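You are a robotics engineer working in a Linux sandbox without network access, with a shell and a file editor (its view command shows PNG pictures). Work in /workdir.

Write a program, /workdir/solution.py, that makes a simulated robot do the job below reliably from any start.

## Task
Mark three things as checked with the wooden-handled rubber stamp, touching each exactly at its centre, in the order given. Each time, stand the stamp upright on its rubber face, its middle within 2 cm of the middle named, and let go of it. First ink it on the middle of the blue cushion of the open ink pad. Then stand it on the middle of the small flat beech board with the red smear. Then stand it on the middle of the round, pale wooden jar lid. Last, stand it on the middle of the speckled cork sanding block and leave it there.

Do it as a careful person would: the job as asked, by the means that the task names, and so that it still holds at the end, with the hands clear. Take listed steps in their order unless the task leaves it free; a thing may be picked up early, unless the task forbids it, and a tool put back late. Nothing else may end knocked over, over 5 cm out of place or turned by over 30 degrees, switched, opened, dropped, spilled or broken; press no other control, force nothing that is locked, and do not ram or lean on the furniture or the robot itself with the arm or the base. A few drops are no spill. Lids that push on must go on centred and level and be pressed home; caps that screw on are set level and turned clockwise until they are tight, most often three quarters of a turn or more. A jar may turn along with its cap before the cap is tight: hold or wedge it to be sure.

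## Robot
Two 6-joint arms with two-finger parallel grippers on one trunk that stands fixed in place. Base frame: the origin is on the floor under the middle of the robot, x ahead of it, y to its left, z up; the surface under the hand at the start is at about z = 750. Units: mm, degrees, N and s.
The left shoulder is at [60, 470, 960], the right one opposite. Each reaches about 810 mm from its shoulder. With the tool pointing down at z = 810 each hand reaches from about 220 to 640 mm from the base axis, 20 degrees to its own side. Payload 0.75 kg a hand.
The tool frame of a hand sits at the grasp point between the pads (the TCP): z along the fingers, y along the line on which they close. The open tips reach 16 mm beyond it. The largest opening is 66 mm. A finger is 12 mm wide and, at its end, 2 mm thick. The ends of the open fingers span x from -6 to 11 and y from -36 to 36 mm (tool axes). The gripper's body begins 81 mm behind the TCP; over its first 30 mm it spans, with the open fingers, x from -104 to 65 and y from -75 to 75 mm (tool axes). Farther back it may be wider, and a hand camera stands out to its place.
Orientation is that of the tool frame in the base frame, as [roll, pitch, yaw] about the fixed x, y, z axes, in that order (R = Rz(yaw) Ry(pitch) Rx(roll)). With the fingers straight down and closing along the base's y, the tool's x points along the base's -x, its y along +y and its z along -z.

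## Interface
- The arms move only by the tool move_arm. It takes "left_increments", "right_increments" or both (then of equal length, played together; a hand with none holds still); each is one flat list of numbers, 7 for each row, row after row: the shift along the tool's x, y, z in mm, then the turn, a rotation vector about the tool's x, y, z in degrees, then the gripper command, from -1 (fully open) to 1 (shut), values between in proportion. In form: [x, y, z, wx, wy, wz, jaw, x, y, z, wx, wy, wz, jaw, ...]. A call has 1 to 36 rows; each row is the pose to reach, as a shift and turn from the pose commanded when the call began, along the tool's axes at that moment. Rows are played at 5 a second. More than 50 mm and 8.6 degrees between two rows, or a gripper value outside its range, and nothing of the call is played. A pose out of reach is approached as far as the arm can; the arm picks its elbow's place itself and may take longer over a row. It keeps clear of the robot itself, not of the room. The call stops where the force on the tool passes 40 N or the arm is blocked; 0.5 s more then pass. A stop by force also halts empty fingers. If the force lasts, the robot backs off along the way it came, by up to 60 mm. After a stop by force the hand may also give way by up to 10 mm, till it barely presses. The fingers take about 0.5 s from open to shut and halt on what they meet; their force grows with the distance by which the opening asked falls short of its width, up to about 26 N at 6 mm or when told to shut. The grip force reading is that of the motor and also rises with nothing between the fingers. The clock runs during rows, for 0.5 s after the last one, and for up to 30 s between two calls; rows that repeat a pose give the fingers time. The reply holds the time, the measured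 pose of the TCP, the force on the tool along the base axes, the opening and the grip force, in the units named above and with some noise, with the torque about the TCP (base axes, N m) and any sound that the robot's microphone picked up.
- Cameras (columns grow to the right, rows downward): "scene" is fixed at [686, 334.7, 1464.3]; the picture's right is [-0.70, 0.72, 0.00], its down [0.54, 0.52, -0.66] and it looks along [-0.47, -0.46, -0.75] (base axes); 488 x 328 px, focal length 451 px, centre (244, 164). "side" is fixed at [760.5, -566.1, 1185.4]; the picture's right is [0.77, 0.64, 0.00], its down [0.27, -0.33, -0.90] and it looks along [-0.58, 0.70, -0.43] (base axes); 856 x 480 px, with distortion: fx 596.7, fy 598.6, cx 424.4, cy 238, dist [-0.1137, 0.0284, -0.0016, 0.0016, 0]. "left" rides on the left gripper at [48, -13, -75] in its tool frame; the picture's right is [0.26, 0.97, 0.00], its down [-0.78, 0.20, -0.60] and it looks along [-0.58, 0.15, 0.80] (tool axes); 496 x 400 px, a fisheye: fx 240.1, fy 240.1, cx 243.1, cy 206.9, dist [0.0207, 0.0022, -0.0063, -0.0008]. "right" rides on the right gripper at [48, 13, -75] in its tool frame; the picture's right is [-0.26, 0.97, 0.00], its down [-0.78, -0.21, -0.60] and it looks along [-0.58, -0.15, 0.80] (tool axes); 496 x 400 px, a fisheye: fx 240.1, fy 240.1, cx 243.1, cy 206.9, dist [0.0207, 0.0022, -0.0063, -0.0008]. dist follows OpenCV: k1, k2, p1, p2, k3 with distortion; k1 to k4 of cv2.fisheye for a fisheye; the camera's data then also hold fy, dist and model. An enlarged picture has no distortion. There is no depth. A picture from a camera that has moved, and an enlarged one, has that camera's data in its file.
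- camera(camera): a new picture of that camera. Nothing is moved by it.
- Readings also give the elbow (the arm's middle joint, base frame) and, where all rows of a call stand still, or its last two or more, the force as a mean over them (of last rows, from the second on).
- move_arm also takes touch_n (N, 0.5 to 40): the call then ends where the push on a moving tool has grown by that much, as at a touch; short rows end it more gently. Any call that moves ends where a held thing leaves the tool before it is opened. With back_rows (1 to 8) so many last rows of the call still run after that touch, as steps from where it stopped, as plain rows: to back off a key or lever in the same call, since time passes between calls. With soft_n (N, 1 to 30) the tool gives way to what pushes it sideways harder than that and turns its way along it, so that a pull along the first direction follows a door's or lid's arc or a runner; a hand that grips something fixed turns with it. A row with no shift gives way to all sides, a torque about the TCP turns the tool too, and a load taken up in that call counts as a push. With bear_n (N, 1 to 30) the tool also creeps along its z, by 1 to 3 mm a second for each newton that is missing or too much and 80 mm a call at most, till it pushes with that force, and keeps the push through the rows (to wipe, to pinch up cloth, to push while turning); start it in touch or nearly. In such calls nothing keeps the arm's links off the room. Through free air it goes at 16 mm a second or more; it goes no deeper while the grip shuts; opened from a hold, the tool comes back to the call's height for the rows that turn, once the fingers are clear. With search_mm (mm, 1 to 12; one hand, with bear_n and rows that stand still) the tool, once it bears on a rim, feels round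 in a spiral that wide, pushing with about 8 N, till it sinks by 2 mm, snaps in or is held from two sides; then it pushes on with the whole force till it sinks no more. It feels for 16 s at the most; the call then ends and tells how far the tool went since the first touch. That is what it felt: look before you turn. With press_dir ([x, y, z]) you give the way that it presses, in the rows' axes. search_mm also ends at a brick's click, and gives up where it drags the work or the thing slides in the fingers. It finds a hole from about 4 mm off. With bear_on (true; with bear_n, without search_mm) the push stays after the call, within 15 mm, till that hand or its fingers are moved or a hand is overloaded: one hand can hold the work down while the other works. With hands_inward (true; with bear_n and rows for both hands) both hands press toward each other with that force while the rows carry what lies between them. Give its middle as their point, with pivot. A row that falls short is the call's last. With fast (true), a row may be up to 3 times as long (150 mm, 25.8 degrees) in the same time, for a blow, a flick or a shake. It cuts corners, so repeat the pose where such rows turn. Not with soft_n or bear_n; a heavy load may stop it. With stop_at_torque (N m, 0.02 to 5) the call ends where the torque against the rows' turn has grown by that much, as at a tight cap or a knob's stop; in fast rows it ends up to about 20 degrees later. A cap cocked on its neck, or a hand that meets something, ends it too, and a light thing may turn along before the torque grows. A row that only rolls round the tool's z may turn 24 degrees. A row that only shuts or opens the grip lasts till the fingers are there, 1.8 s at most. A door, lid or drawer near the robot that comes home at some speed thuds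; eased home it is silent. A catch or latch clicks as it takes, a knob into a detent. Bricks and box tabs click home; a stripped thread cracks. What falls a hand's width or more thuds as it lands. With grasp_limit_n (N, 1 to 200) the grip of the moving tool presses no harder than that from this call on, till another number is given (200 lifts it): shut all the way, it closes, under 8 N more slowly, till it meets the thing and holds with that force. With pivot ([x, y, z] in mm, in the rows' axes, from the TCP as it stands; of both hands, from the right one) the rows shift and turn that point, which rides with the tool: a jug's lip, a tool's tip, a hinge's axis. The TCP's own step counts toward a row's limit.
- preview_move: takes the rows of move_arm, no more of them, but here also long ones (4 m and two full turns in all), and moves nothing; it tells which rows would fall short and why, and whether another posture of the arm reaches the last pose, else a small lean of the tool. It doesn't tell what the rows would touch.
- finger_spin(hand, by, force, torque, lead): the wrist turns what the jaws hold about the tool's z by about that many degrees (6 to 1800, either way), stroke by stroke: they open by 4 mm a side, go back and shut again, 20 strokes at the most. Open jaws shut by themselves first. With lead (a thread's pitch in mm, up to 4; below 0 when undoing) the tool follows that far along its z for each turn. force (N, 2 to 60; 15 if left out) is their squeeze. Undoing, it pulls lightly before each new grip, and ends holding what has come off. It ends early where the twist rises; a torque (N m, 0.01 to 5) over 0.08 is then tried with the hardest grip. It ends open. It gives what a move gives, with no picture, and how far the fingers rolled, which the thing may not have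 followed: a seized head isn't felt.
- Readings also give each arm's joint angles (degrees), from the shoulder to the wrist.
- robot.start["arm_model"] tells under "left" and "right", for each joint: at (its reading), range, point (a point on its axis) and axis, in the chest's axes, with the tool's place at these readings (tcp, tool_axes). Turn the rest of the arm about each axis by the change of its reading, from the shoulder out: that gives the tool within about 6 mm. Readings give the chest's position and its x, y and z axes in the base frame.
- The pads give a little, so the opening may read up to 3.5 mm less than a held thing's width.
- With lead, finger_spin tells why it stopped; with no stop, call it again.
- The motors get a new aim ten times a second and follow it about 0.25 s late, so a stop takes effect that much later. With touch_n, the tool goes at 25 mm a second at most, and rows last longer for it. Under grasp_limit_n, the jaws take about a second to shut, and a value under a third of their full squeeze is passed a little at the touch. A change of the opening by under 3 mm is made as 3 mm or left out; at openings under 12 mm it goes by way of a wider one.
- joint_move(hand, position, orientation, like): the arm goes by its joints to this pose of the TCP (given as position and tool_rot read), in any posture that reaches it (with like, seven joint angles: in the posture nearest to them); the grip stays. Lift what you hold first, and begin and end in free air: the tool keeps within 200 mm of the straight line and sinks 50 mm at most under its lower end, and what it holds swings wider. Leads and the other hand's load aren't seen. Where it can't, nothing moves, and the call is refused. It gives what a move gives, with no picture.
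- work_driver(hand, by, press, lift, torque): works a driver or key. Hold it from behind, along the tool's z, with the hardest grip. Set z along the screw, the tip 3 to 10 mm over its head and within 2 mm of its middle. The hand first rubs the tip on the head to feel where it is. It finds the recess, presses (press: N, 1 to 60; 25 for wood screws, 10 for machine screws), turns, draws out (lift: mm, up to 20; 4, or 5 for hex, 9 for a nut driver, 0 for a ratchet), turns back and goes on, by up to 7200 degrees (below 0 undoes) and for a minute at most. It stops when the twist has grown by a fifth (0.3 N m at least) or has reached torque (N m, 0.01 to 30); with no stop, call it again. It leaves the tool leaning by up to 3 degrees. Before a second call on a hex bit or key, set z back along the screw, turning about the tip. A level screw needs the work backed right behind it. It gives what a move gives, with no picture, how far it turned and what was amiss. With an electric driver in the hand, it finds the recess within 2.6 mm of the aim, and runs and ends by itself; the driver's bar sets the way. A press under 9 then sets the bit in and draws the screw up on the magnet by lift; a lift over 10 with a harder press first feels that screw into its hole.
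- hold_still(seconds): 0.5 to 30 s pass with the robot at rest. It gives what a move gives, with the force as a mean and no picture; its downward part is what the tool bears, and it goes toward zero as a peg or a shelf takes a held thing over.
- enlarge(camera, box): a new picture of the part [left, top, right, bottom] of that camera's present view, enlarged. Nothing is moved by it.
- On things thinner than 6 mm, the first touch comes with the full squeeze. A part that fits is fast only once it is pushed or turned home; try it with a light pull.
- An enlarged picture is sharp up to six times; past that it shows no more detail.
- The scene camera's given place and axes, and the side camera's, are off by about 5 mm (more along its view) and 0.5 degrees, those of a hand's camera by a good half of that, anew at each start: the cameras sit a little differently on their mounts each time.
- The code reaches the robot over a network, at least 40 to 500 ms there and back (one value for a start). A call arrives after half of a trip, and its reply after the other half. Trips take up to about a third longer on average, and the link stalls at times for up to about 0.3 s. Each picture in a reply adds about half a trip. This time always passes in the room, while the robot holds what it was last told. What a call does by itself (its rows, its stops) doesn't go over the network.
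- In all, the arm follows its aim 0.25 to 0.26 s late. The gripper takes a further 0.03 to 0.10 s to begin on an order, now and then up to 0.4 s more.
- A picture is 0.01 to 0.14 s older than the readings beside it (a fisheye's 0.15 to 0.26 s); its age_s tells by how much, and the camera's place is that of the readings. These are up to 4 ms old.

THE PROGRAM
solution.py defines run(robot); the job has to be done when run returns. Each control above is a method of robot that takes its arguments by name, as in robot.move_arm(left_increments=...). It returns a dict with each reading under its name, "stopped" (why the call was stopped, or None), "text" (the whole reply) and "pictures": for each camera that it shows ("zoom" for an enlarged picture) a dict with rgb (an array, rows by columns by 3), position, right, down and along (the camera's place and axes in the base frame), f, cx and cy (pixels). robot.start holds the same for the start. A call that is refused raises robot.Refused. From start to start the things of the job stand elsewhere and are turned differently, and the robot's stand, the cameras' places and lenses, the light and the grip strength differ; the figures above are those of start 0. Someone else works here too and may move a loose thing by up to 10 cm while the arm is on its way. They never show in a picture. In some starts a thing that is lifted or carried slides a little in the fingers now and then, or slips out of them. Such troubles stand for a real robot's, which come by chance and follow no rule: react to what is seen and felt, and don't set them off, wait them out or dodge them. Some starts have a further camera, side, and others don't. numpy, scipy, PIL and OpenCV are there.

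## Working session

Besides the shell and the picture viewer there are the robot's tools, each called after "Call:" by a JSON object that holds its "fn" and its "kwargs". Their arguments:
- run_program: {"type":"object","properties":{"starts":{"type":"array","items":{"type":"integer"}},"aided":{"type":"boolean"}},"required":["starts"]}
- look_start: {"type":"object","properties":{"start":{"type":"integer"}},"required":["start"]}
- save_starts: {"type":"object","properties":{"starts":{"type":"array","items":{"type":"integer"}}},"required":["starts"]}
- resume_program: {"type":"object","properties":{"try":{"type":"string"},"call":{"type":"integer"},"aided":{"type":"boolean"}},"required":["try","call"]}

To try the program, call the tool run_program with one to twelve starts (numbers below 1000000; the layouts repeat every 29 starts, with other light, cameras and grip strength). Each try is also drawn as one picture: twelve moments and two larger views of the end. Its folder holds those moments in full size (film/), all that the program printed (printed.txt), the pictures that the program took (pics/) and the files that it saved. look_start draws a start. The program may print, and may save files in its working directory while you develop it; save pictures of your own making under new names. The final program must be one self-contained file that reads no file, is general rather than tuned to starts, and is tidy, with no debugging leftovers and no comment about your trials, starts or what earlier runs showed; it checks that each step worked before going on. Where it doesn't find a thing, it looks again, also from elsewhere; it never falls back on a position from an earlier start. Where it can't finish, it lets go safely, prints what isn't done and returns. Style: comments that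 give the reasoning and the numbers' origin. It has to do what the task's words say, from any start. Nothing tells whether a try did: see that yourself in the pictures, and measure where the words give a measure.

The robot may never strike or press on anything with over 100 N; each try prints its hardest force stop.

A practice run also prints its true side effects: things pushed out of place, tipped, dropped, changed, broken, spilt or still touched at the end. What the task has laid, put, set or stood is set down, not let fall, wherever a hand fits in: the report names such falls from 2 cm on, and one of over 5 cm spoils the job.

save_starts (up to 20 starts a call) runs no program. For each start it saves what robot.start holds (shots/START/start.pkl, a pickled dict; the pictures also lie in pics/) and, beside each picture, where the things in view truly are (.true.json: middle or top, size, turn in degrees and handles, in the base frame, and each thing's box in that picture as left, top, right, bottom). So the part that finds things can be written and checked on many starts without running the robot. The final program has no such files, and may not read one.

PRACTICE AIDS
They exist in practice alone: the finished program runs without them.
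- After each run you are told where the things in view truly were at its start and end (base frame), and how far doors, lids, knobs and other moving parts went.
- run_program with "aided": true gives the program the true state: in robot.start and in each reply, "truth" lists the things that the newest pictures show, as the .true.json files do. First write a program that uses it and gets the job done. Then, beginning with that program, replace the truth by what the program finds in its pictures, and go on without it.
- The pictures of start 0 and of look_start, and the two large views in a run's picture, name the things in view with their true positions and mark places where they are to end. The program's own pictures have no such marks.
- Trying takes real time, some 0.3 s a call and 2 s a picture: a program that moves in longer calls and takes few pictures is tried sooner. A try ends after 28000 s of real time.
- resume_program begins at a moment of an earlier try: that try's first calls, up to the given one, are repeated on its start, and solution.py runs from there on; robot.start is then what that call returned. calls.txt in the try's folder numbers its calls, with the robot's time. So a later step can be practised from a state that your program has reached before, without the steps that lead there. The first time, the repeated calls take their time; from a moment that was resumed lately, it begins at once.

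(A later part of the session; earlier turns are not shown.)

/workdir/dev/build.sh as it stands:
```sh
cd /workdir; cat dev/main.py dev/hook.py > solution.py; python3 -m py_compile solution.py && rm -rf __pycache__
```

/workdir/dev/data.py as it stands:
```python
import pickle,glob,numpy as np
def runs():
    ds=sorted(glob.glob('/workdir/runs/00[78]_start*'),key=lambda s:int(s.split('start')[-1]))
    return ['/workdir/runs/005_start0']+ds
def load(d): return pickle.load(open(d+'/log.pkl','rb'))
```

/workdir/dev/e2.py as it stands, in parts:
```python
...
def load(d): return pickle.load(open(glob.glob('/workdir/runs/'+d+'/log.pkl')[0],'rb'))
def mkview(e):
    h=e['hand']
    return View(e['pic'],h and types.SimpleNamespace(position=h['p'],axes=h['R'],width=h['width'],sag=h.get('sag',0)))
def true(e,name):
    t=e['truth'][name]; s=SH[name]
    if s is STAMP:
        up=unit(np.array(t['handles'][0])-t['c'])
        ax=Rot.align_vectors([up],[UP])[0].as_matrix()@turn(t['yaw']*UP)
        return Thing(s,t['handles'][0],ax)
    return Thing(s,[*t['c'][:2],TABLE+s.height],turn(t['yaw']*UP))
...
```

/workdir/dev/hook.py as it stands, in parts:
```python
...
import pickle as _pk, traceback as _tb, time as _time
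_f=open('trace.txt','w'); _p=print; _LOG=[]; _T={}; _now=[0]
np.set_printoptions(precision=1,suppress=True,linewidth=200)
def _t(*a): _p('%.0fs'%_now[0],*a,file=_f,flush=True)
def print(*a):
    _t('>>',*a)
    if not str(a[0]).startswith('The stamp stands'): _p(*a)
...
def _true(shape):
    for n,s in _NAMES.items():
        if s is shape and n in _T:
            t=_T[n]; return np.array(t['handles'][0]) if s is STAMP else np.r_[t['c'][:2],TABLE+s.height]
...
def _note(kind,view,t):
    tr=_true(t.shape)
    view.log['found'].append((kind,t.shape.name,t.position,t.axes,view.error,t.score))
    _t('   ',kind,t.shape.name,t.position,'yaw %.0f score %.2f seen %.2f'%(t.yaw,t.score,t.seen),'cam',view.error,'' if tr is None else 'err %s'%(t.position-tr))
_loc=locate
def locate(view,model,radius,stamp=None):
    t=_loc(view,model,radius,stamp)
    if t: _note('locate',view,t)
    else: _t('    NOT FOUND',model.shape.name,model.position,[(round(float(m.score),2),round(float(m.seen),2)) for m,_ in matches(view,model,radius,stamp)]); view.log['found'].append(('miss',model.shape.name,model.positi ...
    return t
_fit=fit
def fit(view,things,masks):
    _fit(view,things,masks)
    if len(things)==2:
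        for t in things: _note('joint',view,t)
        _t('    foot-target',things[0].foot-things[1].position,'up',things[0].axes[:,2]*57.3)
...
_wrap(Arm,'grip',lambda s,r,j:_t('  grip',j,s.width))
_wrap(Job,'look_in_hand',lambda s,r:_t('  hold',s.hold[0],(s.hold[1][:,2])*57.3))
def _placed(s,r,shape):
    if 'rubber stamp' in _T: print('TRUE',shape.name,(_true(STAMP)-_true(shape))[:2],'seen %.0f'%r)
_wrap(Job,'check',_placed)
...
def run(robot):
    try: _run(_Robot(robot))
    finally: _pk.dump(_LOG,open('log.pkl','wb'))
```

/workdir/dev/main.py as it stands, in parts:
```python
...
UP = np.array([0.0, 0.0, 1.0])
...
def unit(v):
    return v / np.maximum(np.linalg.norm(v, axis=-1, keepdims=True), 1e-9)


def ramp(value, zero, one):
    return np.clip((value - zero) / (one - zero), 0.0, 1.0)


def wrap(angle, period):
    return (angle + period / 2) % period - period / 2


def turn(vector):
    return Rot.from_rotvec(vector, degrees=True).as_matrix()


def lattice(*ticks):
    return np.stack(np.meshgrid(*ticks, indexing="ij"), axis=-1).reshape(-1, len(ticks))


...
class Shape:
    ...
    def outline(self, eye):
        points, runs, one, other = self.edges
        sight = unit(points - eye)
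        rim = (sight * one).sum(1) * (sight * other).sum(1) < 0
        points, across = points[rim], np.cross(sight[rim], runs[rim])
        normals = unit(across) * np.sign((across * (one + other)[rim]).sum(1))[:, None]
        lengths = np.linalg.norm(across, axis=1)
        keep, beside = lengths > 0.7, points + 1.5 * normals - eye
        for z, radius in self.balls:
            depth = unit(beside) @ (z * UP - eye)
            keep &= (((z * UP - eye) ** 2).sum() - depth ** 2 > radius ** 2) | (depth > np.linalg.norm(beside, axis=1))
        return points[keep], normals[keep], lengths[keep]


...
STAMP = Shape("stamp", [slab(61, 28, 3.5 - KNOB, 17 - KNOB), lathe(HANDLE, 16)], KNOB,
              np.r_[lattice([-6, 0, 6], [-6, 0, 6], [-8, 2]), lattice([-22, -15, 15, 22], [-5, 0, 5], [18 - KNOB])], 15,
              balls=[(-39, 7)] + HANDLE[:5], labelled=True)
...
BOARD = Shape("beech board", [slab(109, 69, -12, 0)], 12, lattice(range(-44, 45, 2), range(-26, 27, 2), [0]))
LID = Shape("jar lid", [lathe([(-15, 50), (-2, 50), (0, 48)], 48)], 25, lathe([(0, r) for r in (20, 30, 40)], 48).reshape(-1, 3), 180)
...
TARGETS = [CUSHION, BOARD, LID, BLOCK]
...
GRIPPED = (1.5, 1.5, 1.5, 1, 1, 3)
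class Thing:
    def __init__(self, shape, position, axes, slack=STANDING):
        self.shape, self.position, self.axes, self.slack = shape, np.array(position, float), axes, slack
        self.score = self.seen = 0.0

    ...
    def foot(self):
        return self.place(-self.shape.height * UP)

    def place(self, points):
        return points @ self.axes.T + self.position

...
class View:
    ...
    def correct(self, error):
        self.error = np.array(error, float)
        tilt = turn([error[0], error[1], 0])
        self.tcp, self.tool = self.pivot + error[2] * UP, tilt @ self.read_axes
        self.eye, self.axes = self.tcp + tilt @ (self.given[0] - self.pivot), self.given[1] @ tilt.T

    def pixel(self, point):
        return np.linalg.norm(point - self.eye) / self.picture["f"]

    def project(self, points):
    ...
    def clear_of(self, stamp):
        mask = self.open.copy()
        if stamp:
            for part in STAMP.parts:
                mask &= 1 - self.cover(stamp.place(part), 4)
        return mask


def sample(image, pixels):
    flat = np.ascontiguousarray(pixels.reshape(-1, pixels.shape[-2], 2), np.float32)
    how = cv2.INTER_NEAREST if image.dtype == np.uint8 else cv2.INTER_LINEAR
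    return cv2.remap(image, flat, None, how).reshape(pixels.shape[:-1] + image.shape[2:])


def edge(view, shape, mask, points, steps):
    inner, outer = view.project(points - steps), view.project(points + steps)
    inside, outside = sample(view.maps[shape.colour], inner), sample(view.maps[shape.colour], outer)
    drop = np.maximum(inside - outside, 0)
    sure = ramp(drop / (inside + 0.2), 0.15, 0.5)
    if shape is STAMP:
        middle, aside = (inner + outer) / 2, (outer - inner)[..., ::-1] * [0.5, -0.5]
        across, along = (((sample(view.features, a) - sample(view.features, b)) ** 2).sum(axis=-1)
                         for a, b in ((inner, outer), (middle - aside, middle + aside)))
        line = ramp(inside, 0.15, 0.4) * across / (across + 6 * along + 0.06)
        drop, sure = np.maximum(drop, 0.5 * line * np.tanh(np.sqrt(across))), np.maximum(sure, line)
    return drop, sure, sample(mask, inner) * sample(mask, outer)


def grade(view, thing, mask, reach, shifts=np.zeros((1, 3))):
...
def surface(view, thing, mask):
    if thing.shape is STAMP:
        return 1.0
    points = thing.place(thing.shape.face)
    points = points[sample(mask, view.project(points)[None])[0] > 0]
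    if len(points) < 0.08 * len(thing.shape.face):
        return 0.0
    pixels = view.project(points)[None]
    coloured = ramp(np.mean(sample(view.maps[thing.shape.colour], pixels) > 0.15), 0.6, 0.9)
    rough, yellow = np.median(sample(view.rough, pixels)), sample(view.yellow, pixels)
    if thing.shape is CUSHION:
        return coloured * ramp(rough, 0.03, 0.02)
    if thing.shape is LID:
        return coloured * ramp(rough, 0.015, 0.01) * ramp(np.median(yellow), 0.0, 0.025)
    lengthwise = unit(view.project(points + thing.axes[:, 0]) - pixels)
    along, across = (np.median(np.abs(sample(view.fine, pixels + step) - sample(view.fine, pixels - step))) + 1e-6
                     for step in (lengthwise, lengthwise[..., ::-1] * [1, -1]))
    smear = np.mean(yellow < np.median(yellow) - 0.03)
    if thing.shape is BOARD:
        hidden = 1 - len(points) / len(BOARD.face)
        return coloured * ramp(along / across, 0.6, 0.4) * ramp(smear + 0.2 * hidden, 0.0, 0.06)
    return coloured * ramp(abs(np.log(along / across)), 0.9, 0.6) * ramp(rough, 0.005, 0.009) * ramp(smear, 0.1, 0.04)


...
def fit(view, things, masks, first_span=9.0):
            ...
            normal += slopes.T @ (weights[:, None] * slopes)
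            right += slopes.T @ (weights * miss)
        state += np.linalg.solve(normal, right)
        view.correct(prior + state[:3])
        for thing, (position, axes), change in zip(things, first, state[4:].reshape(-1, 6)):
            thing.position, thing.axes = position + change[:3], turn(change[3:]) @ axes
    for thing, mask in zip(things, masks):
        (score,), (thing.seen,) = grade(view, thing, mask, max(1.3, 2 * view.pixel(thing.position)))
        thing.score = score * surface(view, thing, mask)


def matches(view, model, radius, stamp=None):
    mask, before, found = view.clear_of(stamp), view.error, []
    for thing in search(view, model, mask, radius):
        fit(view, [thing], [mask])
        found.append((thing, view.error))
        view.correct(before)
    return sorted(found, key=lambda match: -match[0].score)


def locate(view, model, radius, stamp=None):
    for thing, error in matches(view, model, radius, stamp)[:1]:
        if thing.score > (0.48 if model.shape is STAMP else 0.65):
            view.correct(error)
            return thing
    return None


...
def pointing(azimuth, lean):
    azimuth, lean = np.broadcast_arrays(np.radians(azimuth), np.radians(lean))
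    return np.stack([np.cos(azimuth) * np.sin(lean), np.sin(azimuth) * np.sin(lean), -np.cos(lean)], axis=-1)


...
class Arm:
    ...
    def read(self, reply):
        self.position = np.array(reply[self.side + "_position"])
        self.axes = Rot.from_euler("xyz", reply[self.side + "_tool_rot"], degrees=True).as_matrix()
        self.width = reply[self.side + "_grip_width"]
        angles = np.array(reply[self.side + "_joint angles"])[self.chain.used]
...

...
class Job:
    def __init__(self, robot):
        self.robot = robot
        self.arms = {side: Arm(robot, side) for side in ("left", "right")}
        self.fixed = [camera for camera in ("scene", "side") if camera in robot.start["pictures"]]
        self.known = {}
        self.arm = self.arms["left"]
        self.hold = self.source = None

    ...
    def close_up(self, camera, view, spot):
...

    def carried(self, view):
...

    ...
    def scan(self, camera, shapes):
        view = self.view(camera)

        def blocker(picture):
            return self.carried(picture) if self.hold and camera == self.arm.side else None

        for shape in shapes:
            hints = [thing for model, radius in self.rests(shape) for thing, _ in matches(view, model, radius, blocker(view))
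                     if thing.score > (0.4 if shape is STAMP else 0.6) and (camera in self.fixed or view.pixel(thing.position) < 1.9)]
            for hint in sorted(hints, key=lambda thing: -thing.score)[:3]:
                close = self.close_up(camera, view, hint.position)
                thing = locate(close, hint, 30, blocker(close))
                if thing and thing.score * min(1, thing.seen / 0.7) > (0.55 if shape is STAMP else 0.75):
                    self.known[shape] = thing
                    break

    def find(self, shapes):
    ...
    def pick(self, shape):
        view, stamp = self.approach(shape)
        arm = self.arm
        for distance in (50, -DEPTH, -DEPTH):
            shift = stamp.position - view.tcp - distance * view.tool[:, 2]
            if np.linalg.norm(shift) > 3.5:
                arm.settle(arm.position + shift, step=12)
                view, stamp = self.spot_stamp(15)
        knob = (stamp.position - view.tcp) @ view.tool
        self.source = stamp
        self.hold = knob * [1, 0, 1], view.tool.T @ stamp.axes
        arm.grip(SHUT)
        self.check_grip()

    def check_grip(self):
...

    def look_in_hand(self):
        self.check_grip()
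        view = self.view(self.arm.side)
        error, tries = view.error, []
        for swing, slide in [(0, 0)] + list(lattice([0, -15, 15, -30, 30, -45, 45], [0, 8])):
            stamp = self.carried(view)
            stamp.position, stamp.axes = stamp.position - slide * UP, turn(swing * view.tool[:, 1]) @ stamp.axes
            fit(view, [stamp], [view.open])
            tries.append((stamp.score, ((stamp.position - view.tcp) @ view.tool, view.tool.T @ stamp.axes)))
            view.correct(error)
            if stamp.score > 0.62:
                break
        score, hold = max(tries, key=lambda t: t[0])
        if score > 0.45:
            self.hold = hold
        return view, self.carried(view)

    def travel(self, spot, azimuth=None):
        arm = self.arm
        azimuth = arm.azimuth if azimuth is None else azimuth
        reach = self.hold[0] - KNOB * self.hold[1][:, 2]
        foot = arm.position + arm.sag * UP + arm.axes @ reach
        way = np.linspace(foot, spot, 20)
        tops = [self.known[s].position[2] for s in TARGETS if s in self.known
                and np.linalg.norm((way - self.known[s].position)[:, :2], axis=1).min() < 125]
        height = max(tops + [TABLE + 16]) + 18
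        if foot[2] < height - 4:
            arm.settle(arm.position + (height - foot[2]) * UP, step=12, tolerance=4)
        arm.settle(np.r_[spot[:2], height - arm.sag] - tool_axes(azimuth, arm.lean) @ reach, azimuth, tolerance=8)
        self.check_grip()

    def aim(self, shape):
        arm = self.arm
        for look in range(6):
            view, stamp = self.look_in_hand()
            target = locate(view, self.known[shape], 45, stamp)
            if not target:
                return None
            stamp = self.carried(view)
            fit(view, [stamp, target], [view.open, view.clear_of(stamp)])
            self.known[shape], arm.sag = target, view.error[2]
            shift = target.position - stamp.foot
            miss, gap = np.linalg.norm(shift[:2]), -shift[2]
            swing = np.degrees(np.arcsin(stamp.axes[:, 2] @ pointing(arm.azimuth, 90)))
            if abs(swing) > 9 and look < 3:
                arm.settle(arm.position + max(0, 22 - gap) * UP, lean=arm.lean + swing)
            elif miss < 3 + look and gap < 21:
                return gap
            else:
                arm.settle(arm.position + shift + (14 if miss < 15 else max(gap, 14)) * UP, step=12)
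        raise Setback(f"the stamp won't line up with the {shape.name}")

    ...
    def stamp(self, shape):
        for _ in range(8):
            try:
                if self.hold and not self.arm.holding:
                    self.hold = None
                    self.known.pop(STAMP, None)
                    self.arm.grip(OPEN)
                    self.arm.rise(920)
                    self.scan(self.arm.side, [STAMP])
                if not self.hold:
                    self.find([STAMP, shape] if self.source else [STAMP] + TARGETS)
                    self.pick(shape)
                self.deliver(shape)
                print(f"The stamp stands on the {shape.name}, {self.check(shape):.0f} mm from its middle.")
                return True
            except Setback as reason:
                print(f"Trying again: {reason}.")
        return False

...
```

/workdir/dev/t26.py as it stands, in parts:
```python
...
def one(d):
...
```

```bash
cd /workdir/dev && cp main.py main_v1.py && python3 - <<'EOF'
s=open('main.py').read()
s=s.replace("""        rim = (sight * one).sum(1) * (sight * other).sum(1) < 0
""","""        facing = np.sort([(sight * one).sum(1), (sight * other).sum(1)], axis=0)
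        rim = facing[0] * facing[1] < 0
        if self.balls:
            rim |= (facing[1] < -0.15) & (np.abs((one * other).sum(1)) < 0.3) & (np.maximum(one[:, 2], other[:, 2]) > 0.99)
""")
open('main.py','w').write(s)
EOF
time python3 t26.py
```

```text
prior        nan 4 min 0.04 med 3.27 p90 6.8 [ 7.3  7.4  7.5  9.5 10.9]
narrow       nan 4 min 0.36 med 2.35 p90 4.4 [5.5 5.7 5.8 6.8 8. ]
nscore       nan 0 min 0.53 med 0.75 p90 0.9 [0.9 0.9 0.9 0.9 0.9]
grid0.5      nan 4 min 0.51 med 2.84 p90 5.8 [ 6.2  6.8  7.1 10.2 11.6]
sw12_0.5     nan 4 min 0.59 med 3.01 p90 6.3 [ 8.2  8.6 11.5 18.1 43.8]
sw12_0.5_3d  nan 0 min 0.21 med 1.91 p90 6.1 [ 7.7  8.2 11.6 19.  45.5]
sl7_0.5      nan 4 min 0.51 med 2.98 p90 5.9 [10.2 11.6 14.7 15.5 38.7]
sl7_0.5_3d   nan 0 min 0.05 med 1.66 p90 7.3 [10.8 11.2 12.9 16.4 40.3]
both_0.5     nan 4 min 0.51 med 2.76 p90 6.5 [11.6 12.8 14.7 16.9 18. ]
both_0.5_3d  nan 0 min 0.07 med 1.80 p90 5.2 [10.5 13.1 14.6 17.7 19.3]
grid1        nan 4 min 0.53 med 2.81 p90 5.7 [ 6.1  6.2  6.8  7.1 11.6]
sw12_1       nan 4 min 0.58 med 3.05 p90 6.8 [ 8.6  9.7 10.6 11.5 13.1]
sw12_1_3d    nan 0 min 0.21 med 2.28 p90 6.6 [ 7.7  9.1  9.6 11.4 16.2]
sl7_1        nan 4 min 0.88 med 2.87 p90 5.9 [ 6.1  6.6 10.2 11.6 15.5]
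sl7_1_3d     nan 0 min 0.09 med 1.79 p90 5.5 [ 6.1  6.6 10.3 10.5 16.4]
both_1       nan 4 min 0.51 med 2.76 p90 6.8 [12.8 12.9 14.7 16.9 16.9]
both_1_3d    nan 0 min 0.07 med 2.24 p90 6.9 [11.2 11.9 14.  17.7 18. ]
grid2        nan 4 min 0.53 med 2.75 p90 5.3 [ 5.7  5.7  5.8  8.7 11.6]
sw12_2       nan 4 min 0.06 med 2.81 p90 11.3 [11.9 12.  13.3 15.1 17.4]
sw12_2_3d    nan 0 min 0.21 med 2.42 p90 10.0 [11.3 12.2 13.1 13.3 16.2]
sl7_2        nan 4 min 0.62 med 2.91 p90 6.2 [ 6.8  7.1  9.5 11.6 15.5]
sl7_2_3d     nan 0 min 0.09 med 1.69 p90 6.4 [ 7.4  8.5  8.9 10.5 13.3]
both_2       nan 4 min 0.51 med 2.84 p90 10.3 [14.7 17.6 17.6 18.  24.1]
both_2_3d    nan 0 min 0.07 med 2.65 p90 11.1 [14.9 14.9 16.3 17.4 22. ]
real	0m17.965s
user	0m33.594s
sys	0m0.364s
```

```bash
cd /workdir/dev && python3 t22.py && python3 t25.py && cat > t27.py <<'EOF'
from e2 import *
A=load('009_start19')
for i in (21,27,34,41,51,52,53,54,61,75,85,93):
    e=A[i]; v=mkview(e); st=true(e,'rubber stamp'); st.slack=GRIPPED; fit(v,[st],[v.open],3); m=v.clear_of(st)
    t=true(e,'beech base board'); fit(v,[t],[m]); (g,),_=grade(v,t,m,max(1.3,2*v.pixel(t.position)))
    points = t.place(t.shape.face); points = points[sample(m, v.project(points)[None])[0] > 0]; pixels = v.project(points)[None]
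    lengthwise = unit(v.project(points + t.axes[:, 0]) - pixels)
    along, across = (np.median(np.abs(sample(v.fine, pixels + step) - sample(v.fine, pixels - step))) + 1e-6 for step in (lengthwise, lengthwise[..., ::-1] * [1, -1]))
    y=sample(v.yellow,pixels)
    print(i,'stamp %.2f'%st.score,'score %.2f edge %.2f seen %.2f'%(t.score,g,t.seen),'ratio %.2f smear %.2f face %.2f'%(along/across,np.mean(y<np.median(y)-.03),len(points)/len(BOARD.face)))
EOF
python3 t27.py
```

```text
410
cur        true [0.48, 0.5, 0.52, 0.52, 0.52, 0.53, 0.55, 0.56] p5 0.64 med 0.78 false [0.6, 0.52, 0.48, 0.47, 0.47, 0.47, 0.44, 0.44] p95 0.39
none       true [0.52, 0.52, 0.53, 0.53, 0.61, 0.63, 0.64, 0.64] p5 0.66 med 0.79 false [0.72, 0.66, 0.6, 0.59, 0.58, 0.56, 0.55, 0.54] p95 0.48
tanonly    true [0.52, 0.52, 0.52, 0.53, 0.61, 0.63, 0.64, 0.64] p5 0.66 med 0.79 false [0.72, 0.62, 0.6, 0.59, 0.58, 0.55, 0.54, 0.53] p95 0.47
top.7      true [0.52, 0.52, 0.53, 0.53, 0.61, 0.61, 0.63, 0.63] p5 0.65 med 0.79 false [0.72, 0.54, 0.54, 0.5, 0.49, 0.49, 0.48, 0.48] p95 0.42
top.7lo.1  true [0.52, 0.52, 0.53, 0.53, 0.57, 0.59, 0.61, 0.63] p5 0.65 med 0.79 false [0.72, 0.54, 0.53, 0.49, 0.49, 0.49, 0.48, 0.48] p95 0.41
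top.6      true [0.52, 0.52, 0.53, 0.53, 0.61, 0.63, 0.64, 0.64] p5 0.66 med 0.79 false [0.72, 0.59, 0.58, 0.54, 0.5, 0.5, 0.49, 0.49] p95 0.43
g.014      true [0.49, 0.52, 0.52, 0.53, 0.59, 0.61, 0.62, 0.62] p5 0.65 med 0.78 false [0.72, 0.55, 0.55, 0.54, 0.49, 0.49, 0.48, 0.48] p95 0.41
21 stamp 0.79 score 0.65 edge 0.87 seen 0.37 ratio 0.45 smear 0.35 face 0.48
27 stamp 0.70 score 0.64 edge 1.00 seen 0.44 ratio 0.47 smear 0.36 face 0.45
34 stamp 0.73 score 0.45 edge 1.00 seen 0.59 ratio 0.51 smear 0.38 face 0.39
41 stamp 0.70 score 0.89 edge 1.00 seen 0.56 ratio 0.42 smear 0.38 face 0.40
51 stamp 0.68 score 1.00 edge 1.00 seen 0.61 ratio 0.36 smear 0.29 face 0.39
52 stamp 0.68 score 0.80 edge 1.00 seen 0.56 ratio 0.44 smear 0.34 face 0.42
53 stamp 0.68 score 0.80 edge 1.00 seen 0.58 ratio 0.44 smear 0.37 face 0.42
54 stamp 0.68 score 0.82 edge 1.00 seen 0.58 ratio 0.44 smear 0.32 face 0.42
61 stamp 0.66 score 0.22 edge 1.00 seen 0.58 ratio 0.56 smear 0.37 face 0.41
75 stamp 0.69 score 0.62 edge 1.00 seen 0.58 ratio 0.48 smear 0.37 face 0.42
85 stamp 0.70 score 0.69 edge 1.00 seen 0.60 ratio 0.46 smear 0.33 face 0.40
93 stamp 0.68 score 0.75 edge 1.00 seen 0.59 ratio 0.45 smear 0.38 face 0.44
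```

```bash
cd /workdir/dev && cat > t28.py <<'EOF'
from e2 import *
import data, multiprocessing as mp
cv2.setNumThreads(1)
def one(d):
    L=data.load(d); out=[]
    for i,e in enumerate(L):
        if e['tag'] in('placed','shut','standoff','down','around') or 'rubber stamp' not in e['truth']: continue
        v=None
        for n in ('beech base board','sanding block'):
            if n not in e['truth']: continue
            v=v or mkview(e); t=true(e,n); 
            if v.pixel(t.position)>1.9: continue
            st=true(e,'rubber stamp'); err=v.error
            if e['hand']: 
                st=locate(v,st,24) or st
            m=v.clear_of(st); c=matches(v,t,25,st); v.correct(err)
            if not c: continue
            t,er=c[0]; v.correct(er); (g,),_=grade(v,t,m,max(1.3,2*v.pixel(t.position)))
            points = t.place(t.shape.face); points = points[sample(m, v.project(points)[None])[0] > 0]
            if g>0.8 and len(points)>0.2*len(t.shape.face):
                pixels = v.project(points)[None]; lw = unit(v.project(points + t.axes[:, 0]) - pixels); r=[]
                px=v.pixel(t.position); light=v.features[...,0]
                rgb=cv2.GaussianBlur(e['pic']['rgb'].astype(np.float32),(0,0),0.8); light=np.log(rgb.mean(2)+15)
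                for img,k in ((v.fine,1),(v.fine,max(1,1/px)),(light,max(1,1/px)),(light,max(1,1.5/px)),(light,max(1,2/px))):
                    a,b=(np.median(np.abs(sample(img,pixels+k*s)-sample(img,pixels-k*s)))+1e-6 for s in (lw,lw[...,::-1]*[1,-1])); r.append(a/b)
                out.append((n,px,r,d,i))
            v.correct(err)
    return out
if __name__=='__main__':
    with mp.Pool(2) as P: R=sum(P.map(one,data.runs()[::2]+sorted(glob.glob('/workdir/runs/009_start*'))),[])
    np.set_printoptions(precision=2)
    for n in ('beech base board','sanding block'):
        for lo,hi in ((0,.6),(.6,1.1),(1.1,2)):
            x=np.array([r[2] for r in R if r[0]==n and lo<r[1]<=hi]); print(n,lo,hi,len(x)); print(np.percentile(x,[0,5,50,95,100],axis=0).T)
EOF
time python3 t28.py
```

```text
beech base board 0 0.6 29
[[0.15 0.17 0.47 0.6  0.61]
 [0.13 0.15 0.41 0.51 0.54]
 [0.13 0.15 0.41 0.55 0.56]
 [0.15 0.16 0.44 0.6  0.64]
 [0.16 0.19 0.51 0.71 0.75]]
beech base board 0.6 1.1 124
[[0.07 0.08 0.15 0.47 0.59]
 [0.07 0.08 0.15 0.43 0.55]
 [0.07 0.1  0.18 0.33 0.42]
 [0.08 0.12 0.19 0.34 0.4 ]
 [0.12 0.14 0.21 0.38 0.55]]
beech base board 1.1 2 126
[[0.06 0.09 0.15 0.32 0.45]
 [0.06 0.09 0.15 0.32 0.45]
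 [0.08 0.12 0.21 0.39 0.54]
 [0.08 0.12 0.22 0.39 0.54]
 [0.11 0.15 0.25 0.43 0.55]]
sanding block 0 0.6 4
[[0.83 0.84 0.9  1.01 1.03]
 [0.84 0.85 0.96 1.1  1.12]
 [0.92 0.92 0.98 1.02 1.02]
 [0.86 0.86 0.9  0.95 0.95]
 [0.85 0.85 0.9  0.95 0.95]]
sanding block 0.6 1.1 45
[[0.78 0.81 0.99 1.16 1.25]
 [0.78 0.82 0.99 1.15 1.22]
 [0.77 0.82 0.95 1.13 1.24]
 [0.78 0.86 0.94 1.12 1.22]
 [0.75 0.8  0.94 1.07 1.12]]
sanding block 1.1 2 49
[[0.73 0.8  0.95 1.14 1.2 ]
 [0.73 0.8  0.95 1.14 1.2 ]
 [0.84 0.89 0.98 1.13 1.22]
 [0.88 0.91 0.97 1.12 1.22]
 [0.89 0.91 0.97 1.1  1.2 ]]
real	0m49.918s
user	1m12.932s
sys	0m0.723s
```

```bash
cd /workdir/dev && python3 - <<'EOF'
s=open('main.py').read()
def rep(a,b):
    global s
    assert s.count(a)==1,(s.count(a),a)
    s=s.replace(a,b)
rep("ramp(along / across, 0.6, 0.4)","ramp(along / across, 0.75, 0.55)")
rep("ramp(abs(np.log(along / across)), 0.9, 0.6)","ramp(abs(np.log(along / across)), 0.7, 0.4)")
rep("self.score = self.seen = 0.0","self.score = self.seen = self.likeness = 0.0")
rep("""        thing.score = score * surface(view, thing, mask)
""","""        thing.score, thing.likeness = score, surface(view, thing, mask)
""")
rep("""        fit(view, [thing], [mask])
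        found.append""","""        fit(view, [thing], [mask])
        unmoved = expected and np.linalg.norm(thing.position - model.position) < 25 and thing.turned_from(model) < 12
        thing.score *= max(thing.likeness, 0.8 * unmoved)
        found.append""")
rep("def matches(view, model, radius, stamp=None):","def matches(view, model, radius, stamp=None, expected=False):")
rep("""def locate(view, model, radius, stamp=None):
    for thing, error in matches(view, model, radius, stamp)[:1]:
        if thing.score > (0.48 if""","""def locate(view, model, radius, stamp=None, expected=True):
    for thing, error in matches(view, model, radius, stamp, expected)[:1]:
        if thing.score > (0.44 if""")
rep("""    def place(self, points):""","""    def turned_from(self, other):
        return 0.0 if self.shape is LID else abs(wrap(self.yaw - other.yaw, 180))

    def covers(self, point):
        return np.all(np.abs((point - self.position) @ self.axes)[:2] < self.shape.parts[0].max(axis=(0, 1))[:2])

    def place(self, points):""")
rep("""            for hint in sorted(hints, key=lambda thing: -thing.score)[:3]:
                close = self.close_up(camera, view, hint.position)
                thing = locate(close, hint, 30, blocker(close))""","""            if shape is STAMP:
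                hints = [hint for hint in hints if not any(t.covers(hint.foot) and hint.foot[2] < t.position[2] - 5
                                                           for s, t in self.known.items() if s is not STAMP)]
            for hint in sorted(hints, key=lambda thing: -thing.score)[:3]:
                close = self.close_up(camera, view, hint.position)
                thing = locate(close, hint, 30, blocker(close), expected=False)""")
rep("self.find([STAMP, shape] if self.source else [STAMP] + TARGETS)","self.find([shape, STAMP] if self.source else TARGETS + [STAMP])")
a=s.index("    def look_in_hand(self):"); b=s.index("    def travel(")
s=s[:a]+'''    def look_in_hand(self):
        self.check_grip()
        view = self.view(self.arm.side)
        self.hold = self.grasp
        gripped, error, tries = self.carried(view), view.error, []
        slides = lattice(range(-6, 7, 3), range(-15, 4, 3)) @ [pointing(self.arm.azimuth, 90), UP]
        for swing in range(-40, 41, 5):
            axes = turn(swing * view.tool[:, 1]) @ gripped.axes
            scores = grade(view, Thing(STAMP, gripped.position, axes), view.open, 2.0, slides)[0]
            scores -= 0.12 * np.tanh(np.hypot(np.linalg.norm(slides, axis=1), swing) / 10)
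            tries.append((scores.max(), Thing(STAMP, gripped.position + slides[scores.argmax()], axes, GRIPPED)))
        stamp = max(tries, key=lambda t: t[0])[1]
        fit(view, [stamp], [view.open], first_span=3)
        if stamp.score > 0.45:
            self.hold = (stamp.position - view.tcp) @ view.tool, view.tool.T @ stamp.axes
        view.correct(error)
        return view

'''+s[b:]
rep("""            view, stamp = self.look_in_hand()
            target = locate(view, self.known[shape], 45, stamp)
            if not target:
                return None
            stamp = self.carried(view)
            fit(view, [stamp, target], [view.open, view.clear_of(stamp)])
""","""            view = self.look_in_hand()
            target = locate(view, self.known[shape], 45, self.carried(view))
            if not target:
                return None
            stamp = self.carried(view)
""")
rep("self.hold = knob * [1, 0, 1], view.tool.T @ stamp.axes","self.hold = self.grasp = knob * [1, 0, 1], view.tool.T @ stamp.axes")
rep("self.hold = self.source = None","self.hold = self.grasp = self.source = None")
open('main.py','w').write(s)
h=open('hook.py').read()
h=h.replace("def locate(view,model,radius,stamp=None):\n    t=_loc(view,model,radius,stamp)","def locate(view,model,radius,stamp=None,expected=True):\n    t=_loc(view,model,radius,stamp,expected)")
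h=h.replace("def fit(view,things,masks):\n    _fit(view,things,masks)","def fit(view,things,masks,first_span=9):\n    _fit(view,things,masks,first_span)\n    if first_span<9: _note('inhand',view,things[0])")
h=h.replace("_t('  hold',s.hold[0],(s.hold[1][:,2])*57.3))","_t('  hold',s.hold[0],(s.hold[1][:,2])*57.3,'grasp',s.grasp[0],s.grasp[1][:,2]*57.3,'true',(_true(STAMP)-s.arm.position)@s.arm.axes if 'rubber stamp' in _T else '',_T.get('rubber stamp',{}).get('tilt')))")
h=h.replace("if 'rubber stamp' in _T: print('TRUE',shape.name,(_true(STAMP)-_true(shape))[:2],'seen %.0f'%r)","_OUT.append('%.0f/%s'%(r,'%.0f'%np.linalg.norm((_true(STAMP)-_true(shape))[:2]) if 'rubber stamp' in _T else '?'))")
h=h.replace("_now=[0]","_now=[0]; _OUT=[]").replace("finally: _pk.dump","finally: _p('seen/true',*_OUT); _pk.dump")
open('hook.py','w').write(h)
EOF
sh build.sh; grep -n "likeness" main.py
```

```text
99:        self.score = self.seen = self.likeness = 0.0
310:        thing.score, thing.likeness = score, surface(view, thing, mask)
318:        thing.score *= max(thing.likeness, 0.8 * unmoved)
```

Call:
{"fn": "run_program", "kwargs": {"starts": [21,22,23,24,1019,5077], "aided": true}}

```text
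start 21: the program ran to its end; ended at 231 s after 206 calls; force stops 0; side effects: none; picture: runs/010_start21/film.png
truly, at the start (base frame, mm): rubber stamp middle [435.0, 130.0, 789.0], turned -90.0 degrees; ink pad top [365.0, 245.0, 764.0], turned -90.0 degrees; beech base board middle [532.0, 82.0, 756.0], turned -31.0 degrees; lid middle [530.0, -60.0, 763.0], turned -90.0 degrees; sanding block middle [399.0, -17.0, 765.0], turned -96.0 degrees; ink pad middle [401.0, 245.0, 758.0], turned -90.0 degrees; long steel bolt middle [532.0, 310.0, 753.0], turned 50.0 degrees; large brass pulley middle [560.0, 240.0, 756.0], turned -82.0 degrees; wooden sorting tray middle [450.0, 480.0, 763.0], turned -90.0 degrees; sponge middle [420.0, -300.0, 766.0]; large brass pulley middle [605.0, 180.0, 756.0], turned -104.0 degrees; windmill sails middle [729.0, 230.0, 959.0], turned to -0.0 degrees (shut 0.0, open 360.0); green five-hole strip middle [655.0, 130.0, 750.0], turned -102.0 degrees; kitchen scale tare button middle [674.0, -75.0, 769.0], slid to -0.0 (shut 0.0, open 2.0); brake lever middle [770.0, 295.0, 810.0], turned to -0.0 degrees (shut 0.0, open 30.0); green pulley middle [735.0, 368.0, 755.0], turned -90.0 degrees
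truly, at the end (base frame, mm): rubber stamp middle [397.0, -19.0, 819.0], turned -125.0 degrees; ink pad top [366.0, 244.0, 764.0], turned -90.0 degrees; beech base board middle [532.0, 82.0, 756.0], turned -31.0 degrees; lid middle [530.0, -60.0, 763.0], turned -90.0 degrees; sanding block middle [399.0, -17.0, 765.0], turned -96.0 degrees; sponge middle [420.0, -300.0, 766.0]; ink pad middle [402.0, 244.0, 758.0], turned -90.0 degrees; cleaning cloth middle [453.0, -454.0, 751.0], its own corners [[354.0, -361.0, 751.0], [358.0, -548.0, 751.0], [546.0, -545.0, 751.0], [542.0, -358.0, 751.0]], 100% lying open; wooden sorting tray middle [450.0, 480.0, 763.0], turned -90.0 degrees; long steel bolt middle [532.0, 310.0, 753.0], turned 50.0 degrees; large brass pulley middle [560.0, 240.0, 756.0], turned -82.0 degrees; oil dish middle [640.0, -350.0, 773.0], turned -90.0 degrees; large brass pulley middle [605.0, 180.0, 756.0], turned -104.0 degrees; windmill sails middle [729.0, 230.0, 959.0], turned to -0.0 degrees (shut 0.0, open 360.0); glass storage jar middle [676.0, -516.0, 807.0], turned -180.0 degrees
truly, parts that move: windmill sails turns from 0 (shut) to 360 (open) degrees: -0 at the start, -0 to -0 on the way, -0 at the end; kitchen scale tare button slides from 0 (shut) to 2 (open) mm: -0 at the start, -0 to -0 on the way, -0 at the end; brake lever turns from 0 (shut) to 30 (open) degrees: -0 at the start, -0 to -0 on the way, -0 at the end; winding key turns from 0 (shut) to 360 (open) degrees: 0 at the start, 0 to 0 on the way, 0 at the end; spray bottle trigger turns from 0 (shut) to 20 (open) degrees: -0 at the start, -0 to -0 on the way, -0 at the end
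Trying again: couldn't bring the stamp to the beech board with this grip.
Trying again: couldn't bring the stamp to the beech board with this grip.
seen/true 2/1 4/5 4/6 2/3

start 22: the program ran to its end; ended at 150 s after 120 calls; force stops 0; side effects: none; picture: runs/010_start22/film.png
truly, at the start (base frame, mm): rubber stamp middle [397.0, -42.0, 789.0], turned -90.0 degrees; ink pad top [345.0, 167.0, 764.0], turned 167.0 degrees; beech base board middle [519.0, -52.0, 756.0], turned 178.0 degrees; lid middle [480.0, -160.0, 763.0], turned -90.0 degrees; sanding block middle [330.0, -182.0, 765.0], turned -66.0 degrees; sponge middle [370.0, -400.0, 766.0]; ink pad middle [337.0, 132.0, 758.0], turned 167.0 degrees; oil dish middle [590.0, -450.0, 773.0], turned -90.0 degrees; spray bottle trigger middle [740.0, -283.0, 975.0], turned to -0.0 degrees (shut 0.0, open 20.0); kitchen scale tare button middle [624.0, -175.0, 769.0], slid to -0.0 (shut 0.0, open 2.0); spray bottle middle [740.0, -320.0, 885.0], turned -90.0 degrees; long steel bolt middle [482.0, 210.0, 753.0], turned 50.0 degrees; large brass pulley middle [510.0, 140.0, 756.0], turned -82.0 degrees; cleaning cloth middle [403.0, -554.0, 751.0], its own corners [[304.0, -461.0, 751.0], [308.0, -648.0, 751.0], [496.0, -645.0, 751.0], [492.0, -458.0, 751.0]], 100% lying open; large brass pulley middle [555.0, 80.0, 756.0], turned -104.0 degrees; windmill sails middle [679.0, 130.0, 959.0], turned to -0.0 degrees (shut 0.0, open 360.0)
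truly, at the end (base frame, mm): rubber stamp middle [333.0, -175.0, 819.0], turned -57.0 degrees; ink pad top [345.0, 167.0, 764.0], turned 167.0 degrees; beech base board middle [519.0, -52.0, 756.0], turned 178.0 degrees; lid middle [480.0, -160.0, 763.0], turned -90.0 degrees; sanding block middle [330.0, -182.0, 765.0], turned -66.0 degrees; sponge middle [370.0, -400.0, 766.0]; wooden sorting tray middle [400.0, 380.0, 763.0], turned -90.0 degrees; green five-hole strip middle [424.0, 469.0, 754.0], turned -82.0 degrees; red five-hole strip middle [452.0, 470.0, 754.0], turned -96.0 degrees; cleaning cloth middle [403.0, -554.0, 751.0], its own corners [[304.0, -461.0, 751.0], [308.0, -648.0, 751.0], [496.0, -645.0, 751.0], [492.0, -458.0, 751.0]], 100% lying open; long steel bolt middle [482.0, 210.0, 753.0], turned 50.0 degrees; ink pad middle [337.0, 132.0, 758.0], turned 167.0 degrees; oil dish middle [590.0, -450.0, 773.0], turned -90.0 degrees; large brass pulley middle [510.0, 140.0, 756.0], turned -82.0 degrees; spray bottle trigger middle [740.0, -283.0, 975.0], turned to -0.0 degrees (shut 0.0, open 20.0); kitchen scale tare button middle [624.0, -175.0, 769.0], slid to -0.0 (shut 0.0, open 2.0)
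truly, parts that move: spray bottle trigger turns from 0 (shut) to 20 (open) degrees: -0 at the start, -0 to -0 on the way, -0 at the end; kitchen scale tare button slides from 0 (shut) to 2 (open) mm: -0 at the start, -0 to -0 on the way, -0 at the end; windmill sails turns from 0 (shut) to 360 (open) degrees: -0 at the start, -0 to -0 on the way, -0 at the end; brake lever turns from 0 (shut) to 30 (open) degrees: -0 at the start, -0 to -0 on the way, -0 at the end; winding key turns from 0 (shut) to 360 (open) degrees: 0 at the start, 0 to 0 on the way, 0 at the end; hoist lead screw turns from 0 (shut) to 360 (open) degrees: -0 at the start, -0 to -0 on the way, -0 at the end
seen/true 3/1 2/2 1/2 7/8

start 23: the program ran to its end; ended at 185 s after 128 calls; force stops 0; side effects: none; picture: runs/010_start23/film.png
truly, at the start (base frame, mm): rubber stamp middle [410.0, 48.0, 789.0], turned -90.0 degrees; ink pad top [411.0, 194.0, 764.0], turned 74.0 degrees; beech base board middle [508.0, 29.0, 756.0], turned -178.0 degrees; lid middle [480.0, -110.0, 763.0], turned -90.0 degrees; sanding block middle [343.0, -219.0, 765.0], turned 180.0 degrees; sponge middle [370.0, -350.0, 766.0]; ink pad middle [376.0, 204.0, 758.0], turned 74.0 degrees; kitchen scale tare button middle [624.0, -125.0, 769.0], slid to -0.0 (shut 0.0, open 2.0); large brass pulley middle [510.0, 190.0, 756.0], turned -82.0 degrees; long steel bolt middle [482.0, 260.0, 753.0], turned 50.0 degrees; large brass pulley middle [555.0, 130.0, 756.0], turned -104.0 degrees; spray bottle trigger middle [740.0, -233.0, 975.0], turned to -0.0 degrees (shut 0.0, open 20.0); windmill sails middle [679.0, 180.0, 959.0], turned to -0.0 degrees (shut 0.0, open 360.0)
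truly, at the end (base frame, mm): rubber stamp middle [340.0, -219.0, 819.0], turned -174.0 degrees; ink pad top [411.0, 194.0, 764.0], turned 74.0 degrees; beech base board middle [508.0, 29.0, 756.0], turned -178.0 degrees; lid middle [480.0, -110.0, 763.0], turned -90.0 degrees; sanding block middle [343.0, -219.0, 765.0], turned 180.0 degrees; sponge middle [370.0, -350.0, 766.0]; wooden sorting tray middle [400.0, 430.0, 763.0], turned -90.0 degrees; cleaning cloth middle [403.0, -504.0, 751.0], its own corners [[304.0, -411.0, 751.0], [308.0, -598.0, 751.0], [496.0, -595.0, 751.0], [492.0, -408.0, 751.0]], 100% lying open; ink pad middle [376.0, 204.0, 758.0], turned 74.0 degrees; long steel bolt middle [482.0, 260.0, 753.0], turned 50.0 degrees; oil dish middle [590.0, -400.0, 773.0], turned -90.0 degrees; large brass pulley middle [510.0, 190.0, 756.0], turned -82.0 degrees; windmill sails middle [679.0, 180.0, 959.0], turned to -0.0 degrees (shut 0.0, open 360.0); large brass pulley middle [555.0, 130.0, 756.0], turned -104.0 degrees; spray bottle trigger middle [740.0, -233.0, 975.0], turned to -0.0 degrees (shut 0.0, open 20.0); green pulley middle [685.0, 318.0, 755.0], turned -90.0 degrees
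truly, parts that move: kitchen scale tare button slides from 0 (shut) to 2 (open) mm: -0 at the start, -0 to -0 on the way, -0 at the end; spray bottle trigger turns from 0 (shut) to 20 (open) degrees: -0 at the start, -0 to -0 on the way, -0 at the end; windmill sails turns from 0 (shut) to 360 (open) degrees: -0 at the start, -0 to -0 on the way, -0 at the end; winding key turns from 0 (shut) to 360 (open) degrees: 0 at the start, 0 to 0 on the way, 0 at the end; brake lever turns from 0 (shut) to 30 (open) degrees: -0 at the start, -0 to -0 on the way, -0 at the end; hoist lead screw turns from 0 (shut) to 360 (open) degrees: -0 at the start, -0 to -0 on the way, -0 at the end; hoist drive shaft turns from 0 (shut) to 360 (open) degrees: -0 at the start, -0 to -0 on the way, -0 at the end
seen/true 5/6 9/9 2/3 5/3

start 24: the program ran to its end; ended at 143 s after 113 calls; force stops 0; side effects: none; picture: runs/010_start24/film.png
truly, at the start (base frame, mm): rubber stamp middle [383.0, 27.0, 789.0], turned -90.0 degrees; ink pad top [409.0, 174.0, 764.0], turned 57.0 degrees; beech base board middle [508.0, 27.0, 756.0], turned -86.0 degrees; lid middle [480.0, -110.0, 763.0], turned -90.0 degrees; sanding block middle [327.0, -110.0, 765.0], turned -136.0 degrees; ink pad middle [379.0, 194.0, 758.0], turned 57.0 degrees; large brass pulley middle [510.0, 190.0, 756.0], turned -82.0 degrees; long steel bolt middle [482.0, 260.0, 753.0], turned 50.0 degrees; sponge middle [370.0, -350.0, 766.0]; large brass pulley middle [555.0, 130.0, 756.0], turned -104.0 degrees; windmill sails middle [679.0, 180.0, 959.0], turned to -0.0 degrees (shut 0.0, open 360.0); green five-hole strip middle [605.0, 80.0, 750.0], turned -102.0 degrees; wooden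 sorting tray middle [400.0, 430.0, 763.0], turned -90.0 degrees; kitchen scale tare button middle [624.0, -125.0, 769.0], slid to -0.0 (shut 0.0, open 2.0); spray bottle trigger middle [740.0, -233.0, 975.0], turned to -0.0 degrees (shut 0.0, open 20.0); winding key middle [720.0, 117.0, 802.0], turned to 0.0 degrees (shut 0.0, open 360.0)
truly, at the end (base frame, mm): rubber stamp middle [325.0, -113.0, 819.0], turned -124.0 degrees; ink pad top [409.0, 174.0, 764.0], turned 57.0 degrees; beech base board middle [508.0, 27.0, 756.0], turned -86.0 degrees; lid middle [480.0, -110.0, 763.0], turned -90.0 degrees; sanding block middle [327.0, -110.0, 765.0], turned -136.0 degrees; sponge middle [370.0, -350.0, 766.0]; wooden sorting tray middle [400.0, 430.0, 763.0], turned -90.0 degrees; cleaning cloth middle [403.0, -504.0, 751.0], its own corners [[304.0, -411.0, 751.0], [308.0, -598.0, 751.0], [496.0, -595.0, 751.0], [492.0, -408.0, 751.0]], 100% lying open; green five-hole strip middle [424.0, 519.0, 754.0], turned -82.0 degrees; red five-hole strip middle [452.0, 520.0, 754.0], turned -96.0 degrees; long steel bolt middle [482.0, 260.0, 753.0], turned 50.0 degrees; ink pad middle [379.0, 194.0, 758.0], turned 57.0 degrees; square brass nut middle [400.0, 598.0, 751.0], turned -65.0 degrees; pick-up magnet middle [550.0, 490.0, 764.0], turned -90.0 degrees; oil dish middle [590.0, -400.0, 773.0], turned -90.0 degrees; large brass pulley middle [510.0, 190.0, 756.0], turned -82.0 degrees
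truly, parts that move: windmill sails turns from 0 (shut) to 360 (open) degrees: -0 at the start, -0 to -0 on the way, -0 at the end; kitchen scale tare button slides from 0 (shut) to 2 (open) mm: -0 at the start, -0 to -0 on the way, -0 at the end; spray bottle trigger turns from 0 (shut) to 20 (open) degrees: -0 at the start, -0 to -0 on the way, -0 at the end; winding key turns from 0 (shut) to 360 (open) degrees: 0 at the start, 0 to 0 on the way, 0 at the end; brake lever turns from 0 (shut) to 30 (open) degrees: -0 at the start, -0 to -0 on the way, -0 at the end
seen/true 0/2 2/1 1/3 4/4

start 1019: the program ran to its end; ended at 168 s after 124 calls; force stops 0; side effects: none; picture: runs/010_start1019/film.png
truly, at the start (base frame, mm): rubber stamp middle [341.0, 52.0, 789.0], turned -90.0 degrees; ink pad top [363.0, 223.0, 764.0], turned 174.0 degrees; beech base board middle [410.0, 30.0, 756.0], turned -90.0 degrees; lid middle [430.0, -110.0, 763.0], turned -90.0 degrees; sanding block middle [318.0, -140.0, 765.0], turned -99.0 degrees; ink pad middle [359.0, 187.0, 758.0], turned 174.0 degrees; sponge middle [320.0, -350.0, 766.0]; kitchen scale tare button middle [574.0, -125.0, 769.0], slid to -0.0 (shut 0.0, open 2.0); large brass pulley middle [460.0, 190.0, 756.0], turned -82.0 degrees; windmill sails middle [629.0, 180.0, 959.0], turned to -0.0 degrees (shut 0.0, open 360.0); long steel bolt middle [432.0, 260.0, 753.0], turned 50.0 degrees; spray bottle trigger middle [690.0, -233.0, 975.0], turned to -0.0 degrees (shut 0.0, open 20.0); large brass pulley middle [505.0, 130.0, 756.0], turned -104.0 degrees; spray bottle middle [690.0, -270.0, 885.0], turned -90.0 degrees; oil dish middle [540.0, -400.0, 773.0], turned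 -90.0 degrees; green five-hole strip middle [555.0, 80.0, 750.0], turned -102.0 degrees
truly, at the end (base frame, mm): rubber stamp middle [325.0, -142.0, 819.0], turned -85.0 degrees; ink pad top [363.0, 223.0, 764.0], turned 174.0 degrees; beech base board middle [410.0, 30.0, 756.0], turned -90.0 degrees; lid middle [430.0, -110.0, 763.0], turned -90.0 degrees; sanding block middle [318.0, -140.0, 765.0], turned -99.0 degrees; sponge middle [320.0, -350.0, 766.0]; wooden sorting tray middle [350.0, 430.0, 763.0], turned -90.0 degrees; cleaning cloth middle [353.0, -504.0, 751.0], its own corners [[254.0, -410.0, 751.0], [258.0, -598.0, 751.0], [446.0, -595.0, 751.0], [442.0, -408.0, 751.0]], 100% lying open; long steel bolt middle [432.0, 260.0, 753.0], turned 50.0 degrees; ink pad middle [359.0, 187.0, 758.0], turned 174.0 degrees; pick-up magnet middle [500.0, 490.0, 764.0], turned -90.0 degrees; oil dish middle [540.0, -400.0, 773.0], turned -90.0 degrees; large brass pulley middle [460.0, 190.0, 756.0], turned -82.0 degrees; green triangular bracket middle [405.0, 618.0, 756.0], turned -55.0 degrees; windmill sails middle [629.0, 180.0, 959.0], turned to -0.0 degrees (shut 0.0, open 360.0); spray bottle trigger middle [690.0, -233.0, 975.0], turned to -0.0 degrees (shut 0.0, open 20.0)
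truly, parts that move: kitchen scale tare button slides from 0 (shut) to 2 (open) mm: -0 at the start, -0 to -0 on the way, -0 at the end; windmill sails turns from 0 (shut) to 360 (open) degrees: -0 at the start, -0 to -0 on the way, -0 at the end; spray bottle trigger turns from 0 (shut) to 20 (open) degrees: -0 at the start, -0 to -0 on the way, -0 at the end; winding key turns from 0 (shut) to 360 (open) degrees: 0 at the start, 0 to 0 on the way, 0 at the end; brake lever turns from 0 (shut) to 30 (open) degrees: -0 at the start, -0 to -0 on the way, -0 at the end; hoist lead screw turns from 0 (shut) to 360 (open) degrees: -0 at the start, -0 to -0 on the way, -0 at the end
seen/true 2/1 1/2 3/4 6/7

start 5077: the program ran to its end; ended at 171 s after 121 calls; force stops 0; side effects: none; picture: runs/010_start5077/film.png
truly, at the start (base frame, mm): rubber stamp middle [417.0, 9.0, 789.0], turned -90.0 degrees; ink pad top [353.0, 203.0, 764.0], turned -94.0 degrees; beech base board middle [526.0, 5.0, 756.0], turned -168.0 degrees; lid middle [530.0, -110.0, 763.0], turned -90.0 degrees; sanding block middle [372.0, -136.0, 765.0], turned 3.0 degrees; ink pad middle [389.0, 201.0, 758.0], turned -94.0 degrees; sponge middle [420.0, -350.0, 766.0]; large brass pulley middle [560.0, 190.0, 756.0], turned -82.0 degrees; large brass pulley middle [605.0, 130.0, 756.0], turned -104.0 degrees; windmill sails middle [729.0, 180.0, 959.0], turned to -0.0 degrees (shut 0.0, open 360.0); kitchen scale tare button middle [674.0, -125.0, 769.0], slid to -0.0 (shut 0.0, open 2.0); green five-hole strip middle [655.0, 80.0, 750.0], turned -102.0 degrees; wooden sorting tray middle [450.0, 430.0, 763.0], turned -90.0 degrees
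truly, at the end (base frame, mm): rubber stamp middle [371.0, -141.0, 819.0], turned -174.0 degrees; ink pad top [353.0, 203.0, 764.0], turned -94.0 degrees; beech base board middle [526.0, 5.0, 756.0], turned -168.0 degrees; lid middle [530.0, -110.0, 763.0], turned -90.0 degrees; sanding block middle [372.0, -136.0, 765.0], turned 3.0 degrees; sponge middle [420.0, -350.0, 766.0]; wooden sorting tray middle [450.0, 430.0, 763.0], turned -90.0 degrees; cleaning cloth middle [453.0, -504.0, 751.0], its own corners [[354.0, -411.0, 751.0], [358.0, -598.0, 751.0], [546.0, -595.0, 751.0], [542.0, -408.0, 751.0]], 100% lying open; ink pad middle [389.0, 201.0, 758.0], turned -94.0 degrees; long steel bolt middle [532.0, 260.0, 753.0], turned 50.0 degrees; pick-up magnet middle [600.0, 490.0, 764.0], turned -90.0 degrees; oil dish middle [640.0, -400.0, 773.0], turned -90.0 degrees; large brass pulley middle [560.0, 190.0, 756.0], turned -82.0 degrees; windmill sails middle [729.0, 180.0, 959.0], turned to -0.0 degrees (shut 0.0, open 360.0); large brass pulley middle [605.0, 130.0, 756.0], turned -104.0 degrees
truly, parts that move: windmill sails turns from 0 (shut) to 360 (open) degrees: -0 at the start, -0 to -0 on the way, -0 at the end; kitchen scale tare button slides from 0 (shut) to 2 (open) mm: -0 at the start, -0 to -0 on the way, -0 at the end; winding key turns from 0 (shut) to 360 (open) degrees: 0 at the start, 0 to 0 on the way, 0 at the end; brake lever turns from 0 (shut) to 30 (open) degrees: -0 at the start, -0 to -0 on the way, -0 at the end; spray bottle trigger turns from 0 (shut) to 20 (open) degrees: -0 at the start, -0 to -0 on the way, -0 at the end
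seen/true 2/4 4/5 14/14 9/5
```

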